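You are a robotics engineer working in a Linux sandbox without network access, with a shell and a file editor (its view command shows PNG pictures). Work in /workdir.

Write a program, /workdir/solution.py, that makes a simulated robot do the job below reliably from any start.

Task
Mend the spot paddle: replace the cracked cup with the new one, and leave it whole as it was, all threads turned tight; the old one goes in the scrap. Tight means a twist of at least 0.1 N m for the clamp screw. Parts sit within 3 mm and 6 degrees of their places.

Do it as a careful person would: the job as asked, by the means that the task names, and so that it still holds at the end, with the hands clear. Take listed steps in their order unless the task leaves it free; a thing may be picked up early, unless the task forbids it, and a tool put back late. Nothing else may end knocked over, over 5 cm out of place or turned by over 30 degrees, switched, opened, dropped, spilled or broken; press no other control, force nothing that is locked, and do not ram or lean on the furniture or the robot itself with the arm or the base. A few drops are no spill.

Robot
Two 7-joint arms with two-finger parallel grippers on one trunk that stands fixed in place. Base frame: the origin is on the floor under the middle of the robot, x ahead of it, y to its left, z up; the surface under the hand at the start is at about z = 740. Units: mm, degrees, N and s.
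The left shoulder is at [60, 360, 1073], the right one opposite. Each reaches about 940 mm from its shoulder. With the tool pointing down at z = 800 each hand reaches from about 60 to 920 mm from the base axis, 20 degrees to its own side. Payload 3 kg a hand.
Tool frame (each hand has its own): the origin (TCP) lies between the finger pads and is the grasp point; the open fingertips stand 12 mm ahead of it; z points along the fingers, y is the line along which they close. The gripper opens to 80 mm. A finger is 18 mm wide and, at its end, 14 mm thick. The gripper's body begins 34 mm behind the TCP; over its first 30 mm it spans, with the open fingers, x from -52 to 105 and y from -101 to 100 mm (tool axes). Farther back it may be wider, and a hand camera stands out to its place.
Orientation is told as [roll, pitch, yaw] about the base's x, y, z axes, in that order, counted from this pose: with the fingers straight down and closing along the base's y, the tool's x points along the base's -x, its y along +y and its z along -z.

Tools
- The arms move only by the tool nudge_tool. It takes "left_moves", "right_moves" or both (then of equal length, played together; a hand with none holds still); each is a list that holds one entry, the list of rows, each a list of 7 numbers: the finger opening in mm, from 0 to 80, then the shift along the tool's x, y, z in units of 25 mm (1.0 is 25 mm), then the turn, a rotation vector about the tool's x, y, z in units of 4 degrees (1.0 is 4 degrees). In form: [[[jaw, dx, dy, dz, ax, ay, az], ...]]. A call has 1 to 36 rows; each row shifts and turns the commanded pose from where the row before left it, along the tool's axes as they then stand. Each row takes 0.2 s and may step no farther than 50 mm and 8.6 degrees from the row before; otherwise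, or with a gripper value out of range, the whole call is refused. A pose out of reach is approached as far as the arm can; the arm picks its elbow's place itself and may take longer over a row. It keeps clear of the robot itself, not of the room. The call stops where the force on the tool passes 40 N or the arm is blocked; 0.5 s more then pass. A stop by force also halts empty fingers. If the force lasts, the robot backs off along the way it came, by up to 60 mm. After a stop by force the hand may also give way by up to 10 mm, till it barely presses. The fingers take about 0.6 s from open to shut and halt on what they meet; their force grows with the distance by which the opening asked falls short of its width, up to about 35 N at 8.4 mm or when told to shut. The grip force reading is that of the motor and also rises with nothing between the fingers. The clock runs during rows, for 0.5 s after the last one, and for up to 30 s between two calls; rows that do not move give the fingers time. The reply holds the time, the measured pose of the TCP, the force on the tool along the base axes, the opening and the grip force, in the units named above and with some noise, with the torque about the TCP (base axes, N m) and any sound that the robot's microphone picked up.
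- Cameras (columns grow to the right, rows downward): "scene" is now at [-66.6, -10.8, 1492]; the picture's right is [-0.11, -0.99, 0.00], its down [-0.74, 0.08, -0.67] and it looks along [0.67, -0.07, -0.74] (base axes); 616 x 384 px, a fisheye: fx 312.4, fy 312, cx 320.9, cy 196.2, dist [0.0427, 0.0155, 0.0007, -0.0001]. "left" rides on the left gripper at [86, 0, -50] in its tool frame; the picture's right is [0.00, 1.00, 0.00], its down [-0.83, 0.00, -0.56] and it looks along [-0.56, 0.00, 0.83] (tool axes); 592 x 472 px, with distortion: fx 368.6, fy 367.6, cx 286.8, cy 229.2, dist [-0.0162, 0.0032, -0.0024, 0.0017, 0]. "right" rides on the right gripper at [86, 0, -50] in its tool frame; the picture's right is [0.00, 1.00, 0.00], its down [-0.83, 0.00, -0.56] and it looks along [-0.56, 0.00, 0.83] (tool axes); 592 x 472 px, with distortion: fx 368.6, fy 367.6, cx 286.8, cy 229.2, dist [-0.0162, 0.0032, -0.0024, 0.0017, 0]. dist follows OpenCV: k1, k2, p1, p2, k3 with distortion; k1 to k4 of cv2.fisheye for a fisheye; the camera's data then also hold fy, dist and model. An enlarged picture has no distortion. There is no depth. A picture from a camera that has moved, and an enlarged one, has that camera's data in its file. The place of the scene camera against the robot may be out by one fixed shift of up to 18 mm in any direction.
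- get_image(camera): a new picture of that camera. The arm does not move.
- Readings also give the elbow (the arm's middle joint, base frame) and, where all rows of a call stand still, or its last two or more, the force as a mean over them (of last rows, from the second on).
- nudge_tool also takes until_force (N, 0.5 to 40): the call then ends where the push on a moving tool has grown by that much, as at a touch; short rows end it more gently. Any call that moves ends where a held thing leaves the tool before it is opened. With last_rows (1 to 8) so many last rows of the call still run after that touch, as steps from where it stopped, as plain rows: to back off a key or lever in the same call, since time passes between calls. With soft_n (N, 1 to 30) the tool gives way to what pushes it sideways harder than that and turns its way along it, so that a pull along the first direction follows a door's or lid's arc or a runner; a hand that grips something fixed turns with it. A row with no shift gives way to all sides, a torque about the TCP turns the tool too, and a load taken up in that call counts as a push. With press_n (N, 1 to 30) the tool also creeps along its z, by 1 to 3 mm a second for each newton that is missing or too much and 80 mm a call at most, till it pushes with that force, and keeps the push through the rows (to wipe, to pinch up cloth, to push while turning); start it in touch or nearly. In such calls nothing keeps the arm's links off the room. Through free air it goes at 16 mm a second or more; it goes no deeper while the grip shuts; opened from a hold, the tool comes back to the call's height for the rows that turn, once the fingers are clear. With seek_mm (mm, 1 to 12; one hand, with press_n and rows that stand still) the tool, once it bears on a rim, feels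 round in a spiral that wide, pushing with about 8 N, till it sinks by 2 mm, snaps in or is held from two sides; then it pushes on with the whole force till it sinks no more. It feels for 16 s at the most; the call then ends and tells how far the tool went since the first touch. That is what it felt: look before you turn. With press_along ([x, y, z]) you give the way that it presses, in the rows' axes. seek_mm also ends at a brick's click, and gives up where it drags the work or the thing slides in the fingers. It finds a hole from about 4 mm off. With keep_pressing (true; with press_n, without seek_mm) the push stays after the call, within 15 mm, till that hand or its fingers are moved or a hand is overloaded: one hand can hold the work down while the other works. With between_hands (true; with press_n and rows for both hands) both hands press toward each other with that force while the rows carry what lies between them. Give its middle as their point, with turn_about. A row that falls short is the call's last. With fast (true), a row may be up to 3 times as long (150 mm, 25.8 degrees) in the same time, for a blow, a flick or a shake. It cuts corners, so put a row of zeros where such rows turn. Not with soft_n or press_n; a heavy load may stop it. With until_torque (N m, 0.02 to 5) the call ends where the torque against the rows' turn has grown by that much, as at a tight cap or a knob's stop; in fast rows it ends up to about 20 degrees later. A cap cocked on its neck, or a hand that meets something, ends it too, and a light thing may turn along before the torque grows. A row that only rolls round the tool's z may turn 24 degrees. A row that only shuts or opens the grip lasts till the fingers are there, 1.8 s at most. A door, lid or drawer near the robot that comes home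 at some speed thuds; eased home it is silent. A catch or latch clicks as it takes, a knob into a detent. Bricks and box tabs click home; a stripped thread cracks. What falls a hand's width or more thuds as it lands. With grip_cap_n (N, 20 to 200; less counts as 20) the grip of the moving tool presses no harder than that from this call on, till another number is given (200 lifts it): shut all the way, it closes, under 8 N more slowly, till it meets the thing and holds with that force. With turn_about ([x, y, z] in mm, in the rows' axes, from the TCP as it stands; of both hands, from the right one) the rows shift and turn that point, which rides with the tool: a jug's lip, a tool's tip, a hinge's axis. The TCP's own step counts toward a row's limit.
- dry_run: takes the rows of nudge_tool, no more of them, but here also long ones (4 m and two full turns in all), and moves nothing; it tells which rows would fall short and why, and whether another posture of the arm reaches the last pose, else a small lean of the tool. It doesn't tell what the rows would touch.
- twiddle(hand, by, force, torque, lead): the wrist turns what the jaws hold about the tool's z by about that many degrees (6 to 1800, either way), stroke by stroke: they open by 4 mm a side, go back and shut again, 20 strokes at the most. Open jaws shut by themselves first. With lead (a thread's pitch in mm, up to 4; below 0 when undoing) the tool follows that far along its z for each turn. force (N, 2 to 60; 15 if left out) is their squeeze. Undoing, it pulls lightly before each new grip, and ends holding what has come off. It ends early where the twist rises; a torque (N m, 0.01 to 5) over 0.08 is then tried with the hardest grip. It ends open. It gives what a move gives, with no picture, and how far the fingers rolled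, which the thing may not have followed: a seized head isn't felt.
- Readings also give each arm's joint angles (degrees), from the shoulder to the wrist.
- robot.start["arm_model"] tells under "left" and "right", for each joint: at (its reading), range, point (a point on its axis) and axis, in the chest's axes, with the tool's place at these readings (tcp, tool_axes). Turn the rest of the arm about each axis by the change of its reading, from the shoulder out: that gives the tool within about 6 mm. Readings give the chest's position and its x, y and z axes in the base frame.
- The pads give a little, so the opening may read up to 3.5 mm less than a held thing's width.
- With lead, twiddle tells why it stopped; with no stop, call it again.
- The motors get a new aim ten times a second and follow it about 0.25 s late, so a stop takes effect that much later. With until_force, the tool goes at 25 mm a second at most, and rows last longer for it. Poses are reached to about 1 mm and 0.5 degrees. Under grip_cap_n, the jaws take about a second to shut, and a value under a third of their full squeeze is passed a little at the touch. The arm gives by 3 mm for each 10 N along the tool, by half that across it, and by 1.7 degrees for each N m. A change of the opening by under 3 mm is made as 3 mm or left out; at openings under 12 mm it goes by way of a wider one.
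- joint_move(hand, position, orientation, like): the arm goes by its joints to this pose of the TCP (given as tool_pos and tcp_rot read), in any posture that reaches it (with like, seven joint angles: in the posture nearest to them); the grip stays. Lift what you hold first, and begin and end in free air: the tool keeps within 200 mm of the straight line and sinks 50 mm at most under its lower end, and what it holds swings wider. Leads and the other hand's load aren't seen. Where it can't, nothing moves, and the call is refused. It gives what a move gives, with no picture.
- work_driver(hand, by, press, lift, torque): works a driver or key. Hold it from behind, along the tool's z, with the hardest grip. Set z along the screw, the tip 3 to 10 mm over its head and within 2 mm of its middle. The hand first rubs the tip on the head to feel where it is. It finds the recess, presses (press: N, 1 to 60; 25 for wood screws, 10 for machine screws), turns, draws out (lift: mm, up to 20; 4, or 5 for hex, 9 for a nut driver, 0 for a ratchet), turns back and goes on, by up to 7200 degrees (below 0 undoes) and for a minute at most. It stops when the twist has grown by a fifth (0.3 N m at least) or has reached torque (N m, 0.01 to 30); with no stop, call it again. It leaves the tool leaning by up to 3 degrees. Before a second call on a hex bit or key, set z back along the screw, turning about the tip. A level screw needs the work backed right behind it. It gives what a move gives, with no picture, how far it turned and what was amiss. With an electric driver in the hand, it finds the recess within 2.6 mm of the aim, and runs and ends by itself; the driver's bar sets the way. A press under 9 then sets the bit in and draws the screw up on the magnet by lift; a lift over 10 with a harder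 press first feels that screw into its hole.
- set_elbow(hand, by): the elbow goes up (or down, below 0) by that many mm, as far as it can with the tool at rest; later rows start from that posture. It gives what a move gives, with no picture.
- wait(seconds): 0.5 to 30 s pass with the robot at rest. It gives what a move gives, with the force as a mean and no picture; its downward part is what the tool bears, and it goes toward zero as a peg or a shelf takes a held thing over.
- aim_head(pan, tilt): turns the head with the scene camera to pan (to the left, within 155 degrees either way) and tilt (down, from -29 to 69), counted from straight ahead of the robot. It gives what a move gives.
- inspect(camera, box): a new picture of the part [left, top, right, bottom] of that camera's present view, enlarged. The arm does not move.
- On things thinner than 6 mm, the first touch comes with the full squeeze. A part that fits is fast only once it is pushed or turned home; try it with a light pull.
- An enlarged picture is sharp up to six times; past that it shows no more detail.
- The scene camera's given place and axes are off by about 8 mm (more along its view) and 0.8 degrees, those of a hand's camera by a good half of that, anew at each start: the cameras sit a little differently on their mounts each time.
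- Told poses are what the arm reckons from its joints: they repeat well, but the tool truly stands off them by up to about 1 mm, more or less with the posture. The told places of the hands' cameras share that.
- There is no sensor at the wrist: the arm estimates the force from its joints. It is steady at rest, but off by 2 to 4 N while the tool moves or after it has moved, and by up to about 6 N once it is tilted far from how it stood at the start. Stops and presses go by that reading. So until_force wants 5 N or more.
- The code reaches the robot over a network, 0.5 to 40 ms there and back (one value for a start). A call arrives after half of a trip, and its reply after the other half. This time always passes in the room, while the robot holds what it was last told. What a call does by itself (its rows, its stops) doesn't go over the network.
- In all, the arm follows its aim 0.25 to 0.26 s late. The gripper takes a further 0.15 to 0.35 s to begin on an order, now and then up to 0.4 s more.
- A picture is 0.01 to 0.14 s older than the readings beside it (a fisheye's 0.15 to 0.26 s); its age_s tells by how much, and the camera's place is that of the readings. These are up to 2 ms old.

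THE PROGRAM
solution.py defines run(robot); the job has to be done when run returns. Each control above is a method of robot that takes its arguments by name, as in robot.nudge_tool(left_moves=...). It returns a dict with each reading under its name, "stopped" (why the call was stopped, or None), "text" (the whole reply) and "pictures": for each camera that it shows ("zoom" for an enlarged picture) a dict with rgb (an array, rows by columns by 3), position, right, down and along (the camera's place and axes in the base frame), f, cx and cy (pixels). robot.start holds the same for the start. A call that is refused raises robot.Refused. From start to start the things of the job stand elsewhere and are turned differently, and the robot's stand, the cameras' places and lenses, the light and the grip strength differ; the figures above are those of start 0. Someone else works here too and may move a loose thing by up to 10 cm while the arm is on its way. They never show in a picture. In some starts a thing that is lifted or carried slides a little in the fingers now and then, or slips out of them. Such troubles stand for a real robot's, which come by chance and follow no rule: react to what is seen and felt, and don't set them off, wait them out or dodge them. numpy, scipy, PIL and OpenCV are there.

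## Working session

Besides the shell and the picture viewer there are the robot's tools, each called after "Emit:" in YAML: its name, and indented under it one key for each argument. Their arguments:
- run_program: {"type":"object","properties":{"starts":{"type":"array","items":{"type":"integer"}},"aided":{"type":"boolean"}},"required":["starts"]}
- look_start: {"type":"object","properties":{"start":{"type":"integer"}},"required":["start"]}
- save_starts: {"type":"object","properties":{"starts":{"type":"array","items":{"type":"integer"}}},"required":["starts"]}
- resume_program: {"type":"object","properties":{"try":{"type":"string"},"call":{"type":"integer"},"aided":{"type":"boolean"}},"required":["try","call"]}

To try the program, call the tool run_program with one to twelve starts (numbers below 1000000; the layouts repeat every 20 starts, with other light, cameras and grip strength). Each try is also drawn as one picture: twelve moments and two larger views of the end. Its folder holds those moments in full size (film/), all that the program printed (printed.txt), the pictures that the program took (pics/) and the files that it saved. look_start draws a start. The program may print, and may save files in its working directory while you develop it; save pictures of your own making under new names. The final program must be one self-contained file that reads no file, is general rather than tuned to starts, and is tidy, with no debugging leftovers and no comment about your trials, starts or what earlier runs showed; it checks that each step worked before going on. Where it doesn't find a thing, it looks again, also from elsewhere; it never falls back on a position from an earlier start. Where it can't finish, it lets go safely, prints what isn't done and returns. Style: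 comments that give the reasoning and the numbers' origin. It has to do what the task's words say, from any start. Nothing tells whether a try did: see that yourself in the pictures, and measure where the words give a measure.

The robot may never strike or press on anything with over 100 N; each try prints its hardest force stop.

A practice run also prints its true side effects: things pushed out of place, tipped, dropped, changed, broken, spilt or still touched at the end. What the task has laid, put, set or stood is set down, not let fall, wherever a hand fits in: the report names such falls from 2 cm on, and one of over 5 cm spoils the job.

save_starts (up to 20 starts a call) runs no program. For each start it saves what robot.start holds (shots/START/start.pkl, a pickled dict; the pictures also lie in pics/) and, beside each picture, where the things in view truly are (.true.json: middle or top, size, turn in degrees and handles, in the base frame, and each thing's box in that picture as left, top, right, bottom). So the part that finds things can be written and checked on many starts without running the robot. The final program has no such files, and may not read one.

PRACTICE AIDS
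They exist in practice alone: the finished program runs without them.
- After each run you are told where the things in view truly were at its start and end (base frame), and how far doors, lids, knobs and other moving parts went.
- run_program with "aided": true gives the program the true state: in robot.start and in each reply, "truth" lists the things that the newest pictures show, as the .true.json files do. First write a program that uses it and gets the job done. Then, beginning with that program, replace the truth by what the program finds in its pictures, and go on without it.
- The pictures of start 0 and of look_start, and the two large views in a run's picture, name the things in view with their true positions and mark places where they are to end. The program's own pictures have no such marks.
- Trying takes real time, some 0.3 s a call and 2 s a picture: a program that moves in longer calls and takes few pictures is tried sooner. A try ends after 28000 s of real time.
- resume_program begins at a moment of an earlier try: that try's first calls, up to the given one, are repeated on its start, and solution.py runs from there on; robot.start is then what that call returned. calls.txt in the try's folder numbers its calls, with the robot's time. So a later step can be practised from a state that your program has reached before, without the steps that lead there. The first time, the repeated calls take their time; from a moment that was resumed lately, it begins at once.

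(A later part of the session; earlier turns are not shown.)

Emit:
run_program:
  starts: [700,701,702,703,704,705,706,707,708,709]

```text
start 700: the program ran to its end; ended at 1072 s after 535 calls; force stops 0; side effects: none; picture: runs/072_start700/film.png
truly, at the start (base frame, mm): new cup middle [595.0, 250.0, 765.0], turned -90.0 degrees; clamp bar middle [455.0, 50.0, 801.0], turned -90.0 degrees; screw cover middle [455.0, 50.0, 813.0], turned -90.0 degrees; cracked cup middle [414.0, 50.0, 783.0], turned -90.0 degrees; scrap top [575.0, -90.0, 752.0], turned -90.0 degrees; red scrap tray middle [575.0, -90.0, 760.0], turned -90.0 degrees; cross screwdriver middle [435.0, -208.0, 763.0], turned 0.0 degrees; paddle carrier middle [427.0, 50.0, 780.0], turned -90.0 degrees; spot paddle board middle [485.0, 50.0, 756.0], turned -90.0 degrees; spot paddle leaflet middle [786.0, 60.0, 873.0], turned -86.0 degrees
truly, at the end (base frame, mm): new cup middle [414.0, 50.0, 783.0], turned -91.0 degrees; rubber pad strip middle [455.0, 49.0, 794.0], turned -91.0 degrees; clamp bar middle [455.0, 49.0, 801.0], turned -91.0 degrees; clamp screw middle [454.0, 13.0, 796.0], turned 91.0 degrees; screw cover middle [455.0, 49.0, 813.0], turned -91.0 degrees; cracked cup middle [575.0, -90.0, 769.0], turned 90.0 degrees; scrap top [575.0, -90.0, 752.0], turned -90.0 degrees; sponge middle [640.0, 820.0, 820.0]; disinfectant spray middle [630.0, 967.0, 917.0], turned 0.0 degrees
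The paddle is mended.

start 701: the program ran to its end; ended at 1151 s after 554 calls; force stops 0; side effects: none; picture: runs/072_start701/film.png
truly, at the start (base frame, mm): new cup middle [629.0, -31.0, 765.0], turned 11.0 degrees; rubber pad strip middle [505.0, -50.0, 794.0], turned -90.0 degrees; clamp bar middle [505.0, -50.0, 801.0], turned -90.0 degrees; screw cover middle [505.0, -50.0, 813.0], turned -90.0 degrees; cracked cup middle [464.0, -50.0, 783.0], turned -90.0 degrees; scrap top [625.0, -190.0, 752.0], turned -90.0 degrees; cross screwdriver middle [485.0, -308.0, 763.0], turned 0.0 degrees; red scrap tray middle [625.0, -190.0, 760.0], turned -90.0 degrees; paddle carrier middle [477.0, -50.0, 780.0], turned -90.0 degrees; spot paddle board middle [535.0, -50.0, 756.0], turned -90.0 degrees; spot paddle leaflet middle [836.0, -3.0, 873.0], turned -94.0 degrees
truly, at the end (base frame, mm): new cup middle [465.0, -51.0, 783.0], turned -89.0 degrees; rubber pad strip middle [505.0, -50.0, 794.0], turned -90.0 degrees; clamp bar middle [505.0, -50.0, 801.0], turned -90.0 degrees; clamp screw middle [505.0, -86.0, 796.0], turned 97.0 degrees; screw cover middle [505.0, -50.0, 813.0], turned -90.0 degrees; cracked cup middle [625.0, -190.0, 769.0], turned 90.0 degrees; scrap top [625.0, -190.0, 752.0], turned -90.0 degrees; sponge middle [690.0, 720.0, 820.0]; disinfectant spray middle [680.0, 867.0, 917.0], turned 0.0 degrees; cross screwdriver middle [488.0, -305.0, 763.0], turned -1.0 degrees
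truly, parts that move: disinfectant spray trigger turns from 0 (shut) to 22 (open) degrees: -0 at the start, -0 to -0 on the way, -0 at the end
Trying again: the clamp bar slipped out of the fingers.
The paddle is mended.

start 702: the program ran to its end; ended at 1128 s after 546 calls; force stops 0; side effects: none; picture: runs/072_start702/film.png
truly, at the start (base frame, mm): new cup middle [695.0, 250.0, 765.0], turned -90.0 degrees; rubber pad strip middle [555.0, 50.0, 794.0], turned -90.0 degrees; clamp bar middle [555.0, 50.0, 801.0], turned -90.0 degrees; screw cover middle [555.0, 50.0, 813.0], turned -90.0 degrees; cracked cup middle [514.0, 50.0, 783.0], turned -90.0 degrees; scrap top [675.0, -90.0, 752.0], turned -90.0 degrees; cross screwdriver middle [535.0, -208.0, 763.0], turned 0.0 degrees; red scrap tray middle [675.0, -90.0, 760.0], turned -90.0 degrees; paddle carrier middle [527.0, 50.0, 780.0], turned -90.0 degrees; spot paddle board middle [585.0, 50.0, 756.0], turned -90.0 degrees; spot paddle leaflet middle [881.0, 18.0, 873.0], turned -87.0 degrees
truly, at the end (base frame, mm): new cup middle [515.0, 49.0, 783.0], turned -89.0 degrees; rubber pad strip middle [555.0, 49.0, 794.0], turned -90.0 degrees; clamp bar middle [555.0, 49.0, 801.0], turned -90.0 degrees; clamp screw middle [555.0, 14.0, 796.0], turned 78.0 degrees; screw cover middle [555.0, 50.0, 813.0], turned -90.0 degrees; cracked cup middle [676.0, -90.0, 769.0], turned -90.0 degrees; scrap top [675.0, -90.0, 752.0], turned -90.0 degrees; sponge middle [740.0, 820.0, 820.0]
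The paddle is mended.

start 703: the program ran to its end; ended at 1122 s after 555 calls; force stops 0; side effects: none; picture: runs/072_start703/film.png
truly, at the start (base frame, mm): new cup middle [523.0, 139.0, 765.0], turned -83.0 degrees; clamp bar middle [405.0, 0.0, 801.0], turned -90.0 degrees; screw cover middle [405.0, 0.0, 813.0], turned -90.0 degrees; cracked cup middle [364.0, 0.0, 783.0], turned -90.0 degrees; scrap top [525.0, -140.0, 752.0], turned -90.0 degrees; red scrap tray middle [525.0, -140.0, 760.0], turned -90.0 degrees; spot paddle leaflet middle [745.0, -25.0, 873.0], turned -85.0 degrees; spot paddle board middle [435.0, 0.0, 756.0], turned -90.0 degrees; paddle carrier middle [377.0, 0.0, 780.0], turned -90.0 degrees; cross screwdriver middle [385.0, -258.0, 763.0], turned 0.0 degrees
truly, at the end (base frame, mm): new cup middle [365.0, -1.0, 783.0], turned -90.0 degrees; rubber pad strip middle [405.0, -1.0, 794.0], turned -91.0 degrees; clamp bar middle [405.0, -1.0, 801.0], turned -91.0 degrees; clamp screw middle [405.0, -37.0, 796.0], turned 115.0 degrees; screw cover middle [405.0, -1.0, 813.0], turned -91.0 degrees; cracked cup middle [525.0, -141.0, 769.0], turned 90.0 degrees; scrap top [525.0, -140.0, 752.0], turned -90.0 degrees; sponge middle [590.0, 770.0, 820.0]; disinfectant spray middle [580.0, 917.0, 917.0], turned 0.0 degrees
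The paddle is mended.

start 704: the program ran to its end; ended at 1090 s after 535 calls; force stops 0; side effects: none; picture: runs/072_start704/film.png
truly, at the start (base frame, mm): new cup middle [669.0, 193.0, 765.0], turned -109.0 degrees; rubber pad strip middle [505.0, -100.0, 794.0], turned -90.0 degrees; clamp bar middle [505.0, -100.0, 801.0], turned -90.0 degrees; screw cover middle [505.0, -100.0, 813.0], turned -90.0 degrees; cracked cup middle [464.0, -100.0, 783.0], turned -90.0 degrees; scrap top [625.0, -240.0, 752.0], turned -90.0 degrees; cross screwdriver middle [485.0, -358.0, 763.0], turned 0.0 degrees; paddle carrier middle [477.0, -100.0, 780.0], turned -90.0 degrees; red scrap tray middle [625.0, -240.0, 760.0], turned -90.0 degrees; spot paddle board middle [535.0, -100.0, 756.0], turned -90.0 degrees; spot paddle leaflet middle [861.0, -134.0, 873.0], turned -95.0 degrees
truly, at the end (base frame, mm): new cup middle [464.0, -101.0, 783.0], turned -90.0 degrees; rubber pad strip middle [505.0, -100.0, 794.0], turned -90.0 degrees; clamp bar middle [504.0, -100.0, 801.0], turned -89.0 degrees; clamp screw middle [505.0, -136.0, 796.0], turned 105.0 degrees; screw cover middle [505.0, -100.0, 813.0], turned -90.0 degrees; cracked cup middle [626.0, -240.0, 769.0], turned -90.0 degrees; scrap top [625.0, -240.0, 752.0], turned -90.0 degrees; disinfectant spray trigger middle [680.0, 780.0, 979.0], turned to -0.0 degrees (shut 0.0, open 22.0); sponge middle [690.0, 670.0, 820.0]; disinfectant spray middle [680.0, 817.0, 917.0], turned 0.0 degrees; cross screwdriver middle [486.0, -356.0, 763.0], turned -1.0 degrees
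truly, parts that move: disinfectant spray trigger turns from 0 (shut) to 22 (open) degrees: -0 at the start, -0 to -0 on the way, -0 at the end
The paddle is mended.

start 705: the program ran to its end; ended at 1128 s after 546 calls; force stops 0; side effects: none; picture: runs/072_start705/film.png
truly, at the start (base frame, mm): new cup middle [485.0, 229.0, 765.0], turned -173.0 degrees; rubber pad strip middle [405.0, -50.0, 794.0], turned -90.0 degrees; clamp bar middle [405.0, -50.0, 801.0], turned -90.0 degrees; screw cover middle [405.0, -50.0, 813.0], turned -90.0 degrees; cracked cup middle [364.0, -50.0, 783.0], turned -90.0 degrees; scrap top [525.0, -190.0, 752.0], turned -90.0 degrees; cross screwdriver middle [385.0, -308.0, 763.0], turned 0.0 degrees; red scrap tray middle [525.0, -190.0, 760.0], turned -90.0 degrees; paddle carrier middle [377.0, -50.0, 780.0], turned -90.0 degrees; spot paddle leaflet middle [726.0, 7.0, 873.0], turned -92.0 degrees; spot paddle board middle [435.0, -50.0, 756.0], turned -90.0 degrees
truly, at the end (base frame, mm): new cup middle [364.0, -52.0, 783.0], turned -91.0 degrees; rubber pad strip middle [404.0, -53.0, 794.0], turned -91.0 degrees; clamp bar middle [404.0, -53.0, 801.0], turned -91.0 degrees; clamp screw middle [404.0, -89.0, 796.0], turned 99.0 degrees; screw cover middle [405.0, -53.0, 813.0], turned -91.0 degrees; cracked cup middle [525.0, -190.0, 769.0], turned 90.0 degrees; scrap top [525.0, -190.0, 752.0], turned -90.0 degrees; sponge middle [590.0, 720.0, 820.0]; disinfectant spray middle [580.0, 867.0, 917.0], turned 0.0 degrees; cross screwdriver middle [387.0, -306.0, 763.0], turned -1.0 degrees
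truly, parts that move: disinfectant spray trigger turns from 0 (shut) to 22 (open) degrees: -0 at the start, -0 to -0 on the way, -0 at the end
The paddle is mended.

start 706: the program ran to its end; ended at 1113 s after 541 calls; force stops 0; side effects: none; picture: runs/072_start706/film.png
truly, at the start (base frame, mm): new cup middle [597.0, 69.0, 765.0], turned -128.0 degrees; rubber pad strip middle [455.0, -50.0, 794.0], turned -90.0 degrees; clamp bar middle [455.0, -50.0, 801.0], turned -90.0 degrees; screw cover middle [455.0, -50.0, 813.0], turned -90.0 degrees; cracked cup middle [414.0, -50.0, 783.0], turned -90.0 degrees; scrap top [575.0, -190.0, 752.0], turned -90.0 degrees; cross screwdriver middle [435.0, -308.0, 763.0], turned 0.0 degrees; red scrap tray middle [575.0, -190.0, 760.0], turned -90.0 degrees; paddle carrier middle [427.0, -50.0, 780.0], turned -90.0 degrees; spot paddle board middle [485.0, -50.0, 756.0], turned -90.0 degrees; spot paddle leaflet middle [797.0, -92.0, 873.0], turned -86.0 degrees
truly, at the end (base frame, mm): new cup middle [415.0, -51.0, 783.0], turned -90.0 degrees; rubber pad strip middle [455.0, -51.0, 794.0], turned -91.0 degrees; clamp bar middle [454.0, -52.0, 801.0], turned -91.0 degrees; clamp screw middle [454.0, -87.0, 796.0], turned 105.0 degrees; screw cover middle [455.0, -51.0, 813.0], turned -91.0 degrees; cracked cup middle [576.0, -191.0, 769.0], turned -180.0 degrees; scrap top [575.0, -190.0, 752.0], turned -90.0 degrees; sponge middle [640.0, 720.0, 820.0]; disinfectant spray middle [630.0, 867.0, 917.0], turned 0.0 degrees; cross screwdriver middle [441.0, -306.0, 763.0], turned -1.0 degrees
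truly, parts that move: disinfectant spray trigger turns from 0 (shut) to 22 (open) degrees: -0 at the start, -0 to -0 on the way, -0 at the end
The paddle is mended.

start 707: the program ran to its end; ended at 1069 s after 522 calls; force stops 0; side effects: none; picture: runs/072_start707/film.png
truly, at the start (base frame, mm): new cup middle [591.0, 112.0, 765.0], turned 88.0 degrees; clamp bar middle [455.0, 0.0, 801.0], turned -90.0 degrees; screw cover middle [455.0, 0.0, 813.0], turned -90.0 degrees; cracked cup middle [414.0, 0.0, 783.0], turned -90.0 degrees; scrap top [575.0, -140.0, 752.0], turned -90.0 degrees; red scrap tray middle [575.0, -140.0, 760.0], turned -90.0 degrees; cross screwdriver middle [435.0, -258.0, 763.0], turned 0.0 degrees; spot paddle board middle [485.0, 0.0, 756.0], turned -90.0 degrees; paddle carrier middle [427.0, 0.0, 780.0], turned -90.0 degrees; spot paddle leaflet middle [824.0, -36.0, 873.0], turned -87.0 degrees; grey sorting bin middle [950.0, -395.0, 767.0], turned -90.0 degrees
truly, at the end (base frame, mm): new cup middle [413.0, 0.0, 783.0], turned -90.0 degrees; rubber pad strip middle [454.0, 0.0, 794.0], turned -90.0 degrees; clamp bar middle [453.0, 1.0, 801.0], turned -90.0 degrees; clamp screw middle [454.0, -36.0, 796.0], turned 117.0 degrees; screw cover middle [454.0, 0.0, 813.0], turned -90.0 degrees; cracked cup middle [575.0, -140.0, 769.0], turned -90.0 degrees; scrap top [575.0, -140.0, 752.0], turned -90.0 degrees; sponge middle [640.0, 770.0, 820.0]; disinfectant spray middle [630.0, 917.0, 917.0], turned 0.0 degrees
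truly, parts that move: disinfectant spray trigger turns from 0 (shut) to 22 (open) degrees: -0 at the start, -0 to -0 on the way, -0 at the end
The paddle is mended.

start 708: the program ran to its end; ended at 1080 s after 534 calls; force stops 0; side effects: none; picture: runs/072_start708/film.png
truly, at the start (base frame, mm): new cup middle [647.0, 48.0, 765.0], turned -126.0 degrees; rubber pad strip middle [505.0, -100.0, 794.0], turned -90.0 degrees; clamp bar middle [505.0, -100.0, 801.0], turned -90.0 degrees; screw cover middle [505.0, -100.0, 813.0], turned -90.0 degrees; cracked cup middle [464.0, -100.0, 783.0], turned -90.0 degrees; scrap top [625.0, -240.0, 752.0], turned -90.0 degrees; cross screwdriver middle [485.0, -358.0, 763.0], turned 0.0 degrees; red scrap tray middle [625.0, -240.0, 760.0], turned -90.0 degrees; paddle carrier middle [477.0, -100.0, 780.0], turned -90.0 degrees; spot paddle board middle [535.0, -100.0, 756.0], turned -90.0 degrees; spot paddle leaflet middle [836.0, -73.0, 873.0], turned -90.0 degrees
truly, at the end (base frame, mm): new cup middle [465.0, -99.0, 783.0], turned -90.0 degrees; rubber pad strip middle [505.0, -99.0, 794.0], turned -90.0 degrees; clamp bar middle [505.0, -99.0, 801.0], turned -90.0 degrees; clamp screw middle [505.0, -135.0, 796.0], turned 78.0 degrees; screw cover middle [505.0, -99.0, 813.0], turned -90.0 degrees; cracked cup middle [625.0, -240.0, 769.0], turned 90.0 degrees; scrap top [625.0, -240.0, 752.0], turned -90.0 degrees; disinfectant spray trigger middle [680.0, 780.0, 979.0], turned to -0.0 degrees (shut 0.0, open 22.0); sponge middle [690.0, 670.0, 820.0]; disinfectant spray middle [680.0, 817.0, 917.0], turned 0.0 degrees; cross screwdriver middle [488.0, -357.0, 763.0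], turned -2.0 degrees
truly, parts that move: disinfectant spray trigger turns from 0 (shut) to 22 (open) degrees: -0 at the start, -0 to -0 on the way, -0 at the end
The paddle is mended.

start 709: the program ran to its end; ended at 1134 s after 554 calls; force stops 0; side effects: none; picture: runs/072_start709/film.png
truly, at the start (base frame, mm): new cup middle [595.0, 200.0, 765.0], turned -90.0 degrees; clamp bar middle [455.0, 0.0, 801.0], turned -90.0 degrees; screw cover middle [455.0, 0.0, 813.0], turned -90.0 degrees; cracked cup middle [414.0, 0.0, 783.0], turned -90.0 degrees; scrap top [575.0, -140.0, 752.0], turned -90.0 degrees; red scrap tray middle [575.0, -140.0, 760.0], turned -90.0 degrees; cross screwdriver middle [435.0, -258.0, 763.0], turned 0.0 degrees; spot paddle leaflet middle [779.0, -4.0, 873.0], turned -92.0 degrees; spot paddle board middle [485.0, 0.0, 756.0], turned -90.0 degrees; paddle carrier middle [427.0, 0.0, 780.0], turned -90.0 degrees
truly, at the end (base frame, mm): new cup middle [414.0, -2.0, 783.0], turned -89.0 degrees; rubber pad strip middle [454.0, -1.0, 794.0], turned -89.0 degrees; clamp bar middle [454.0, -1.0, 801.0], turned -89.0 degrees; clamp screw middle [454.0, -37.0, 796.0], turned 89.0 degrees; screw cover middle [454.0, -1.0, 813.0], turned -89.0 degrees; cracked cup middle [576.0, -140.0, 769.0], turned 0.0 degrees; scrap top [575.0, -140.0, 752.0], turned -90.0 degrees; sponge middle [640.0, 770.0, 820.0]; disinfectant spray middle [630.0, 917.0, 917.0], turned 0.0 degrees
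Trying again: the screw cover slipped out of the fingers.
The paddle is mended.
```

View /workdir/runs/072_start701/film.png

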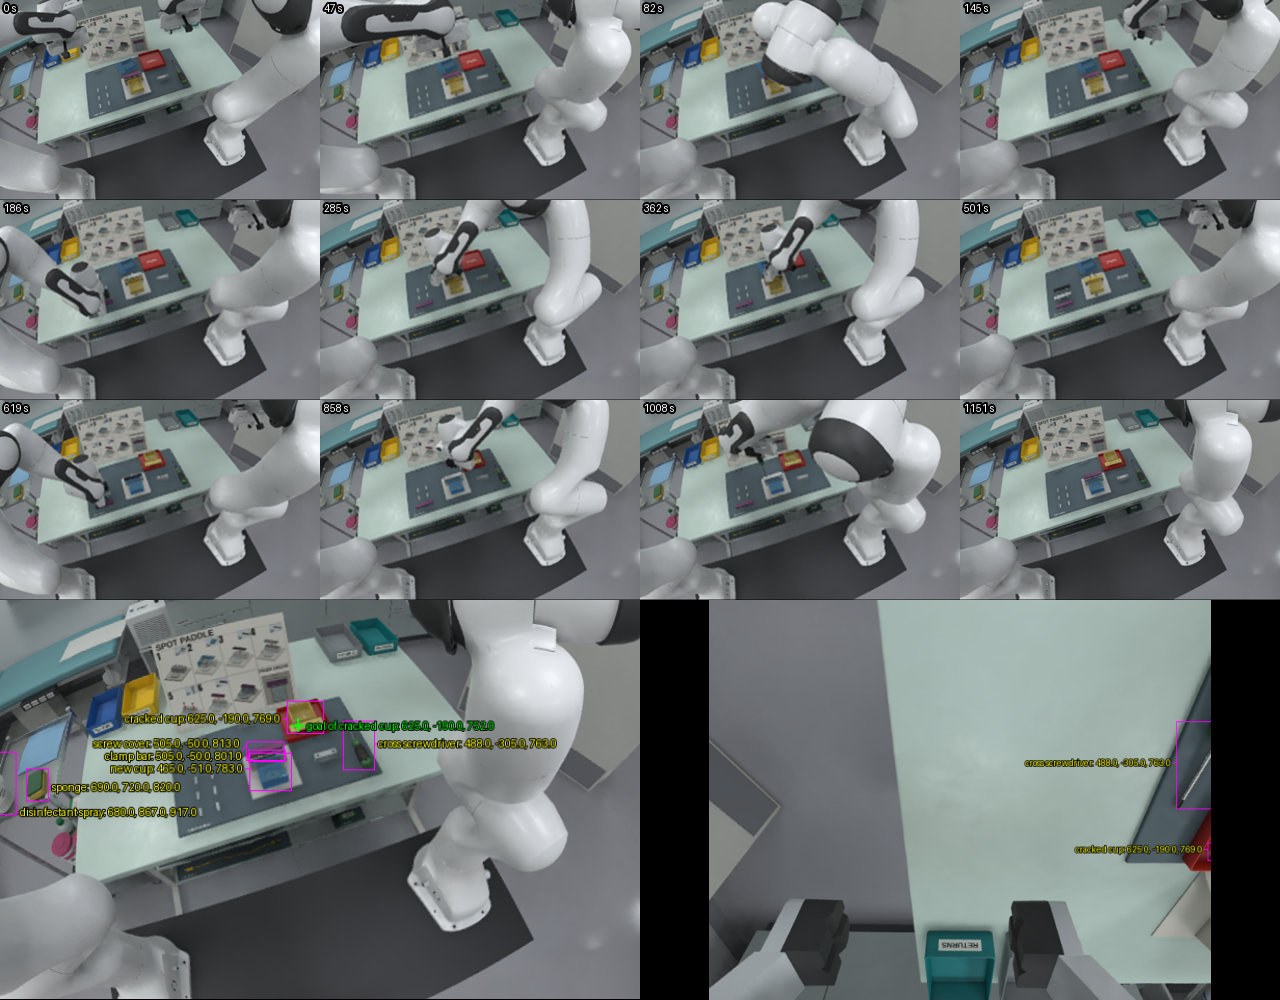

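View /workdir/runs/072_start709/film.png

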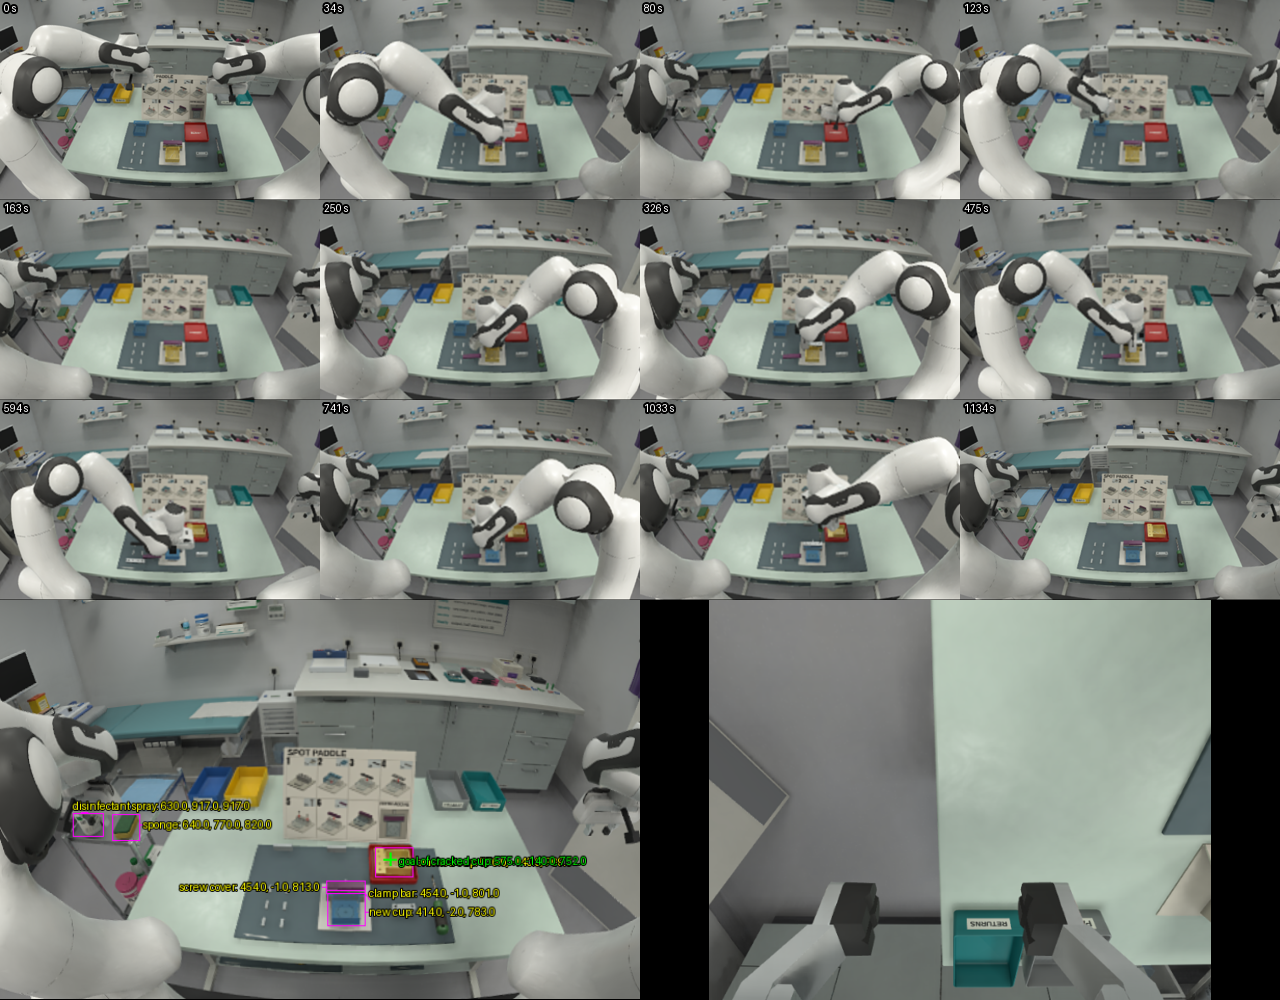

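View /workdir/runs/072_start705/film.png

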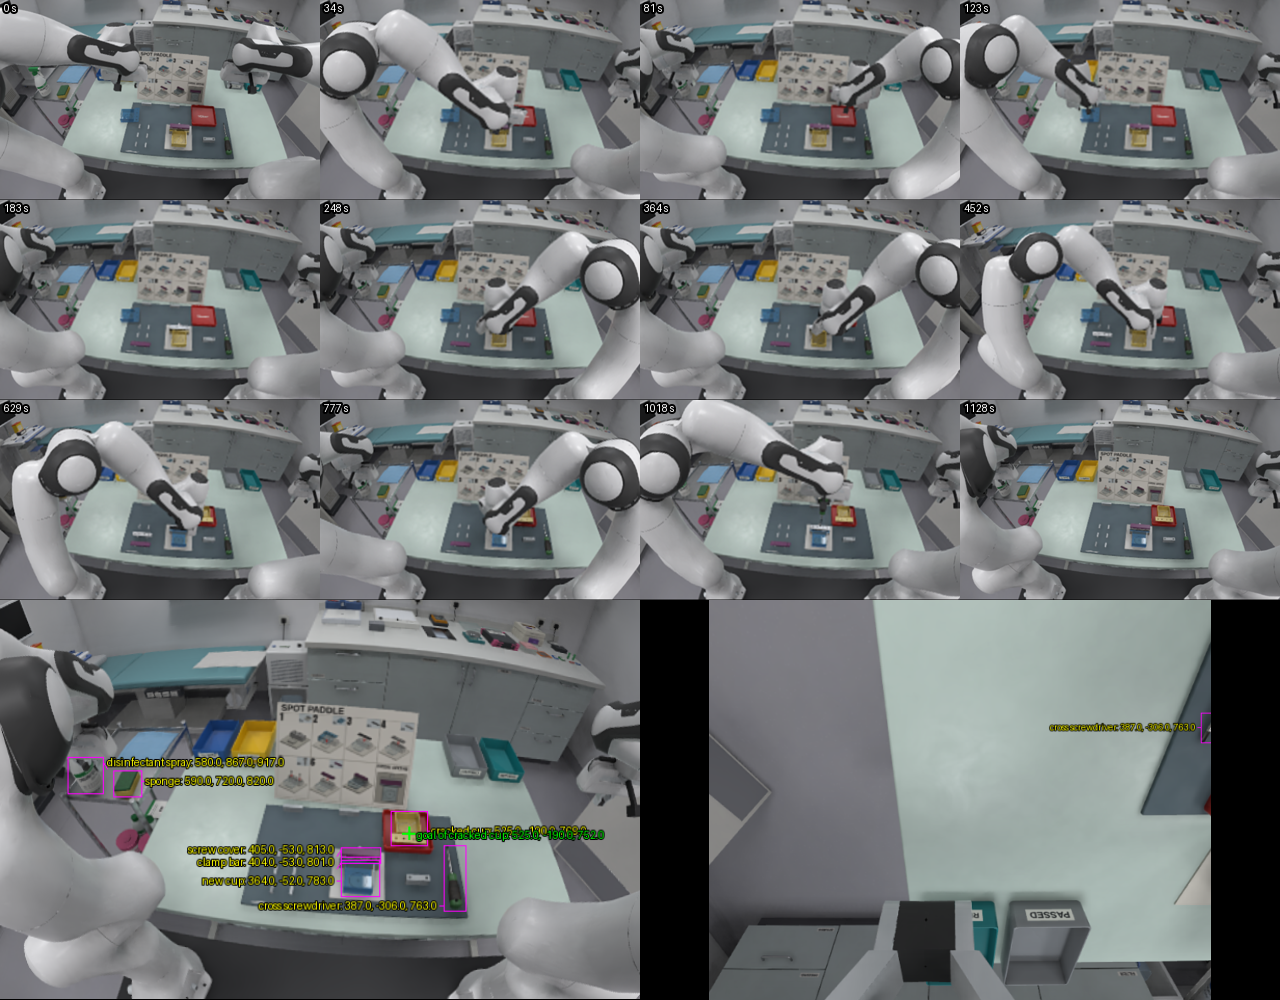

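```bash
cd /workdir && cmp solution.py runs/072_start700/solution.py && cmp solution.py runs/068_start610/solution.py && echo "same file as in the last 20 tries"; grep -n -i -E "truth|open\(|pickle|debug|trial|earlier|TODO|\.save|imwrite|sleep" solution.py; grep -n "print(" solution.py; python -m pyflakes solution.py 2>&1 | head
```

```text
same file as in the last 20 tries
1248:        print(f"Trying again: {mishap}.")
1541:        print("The paddle is mended.")
1543:        print(f"Giving up: {reason}. Not done: {'; '.join(step[0] for step in steps)}.")
python3.13: No module named pyflakes
```

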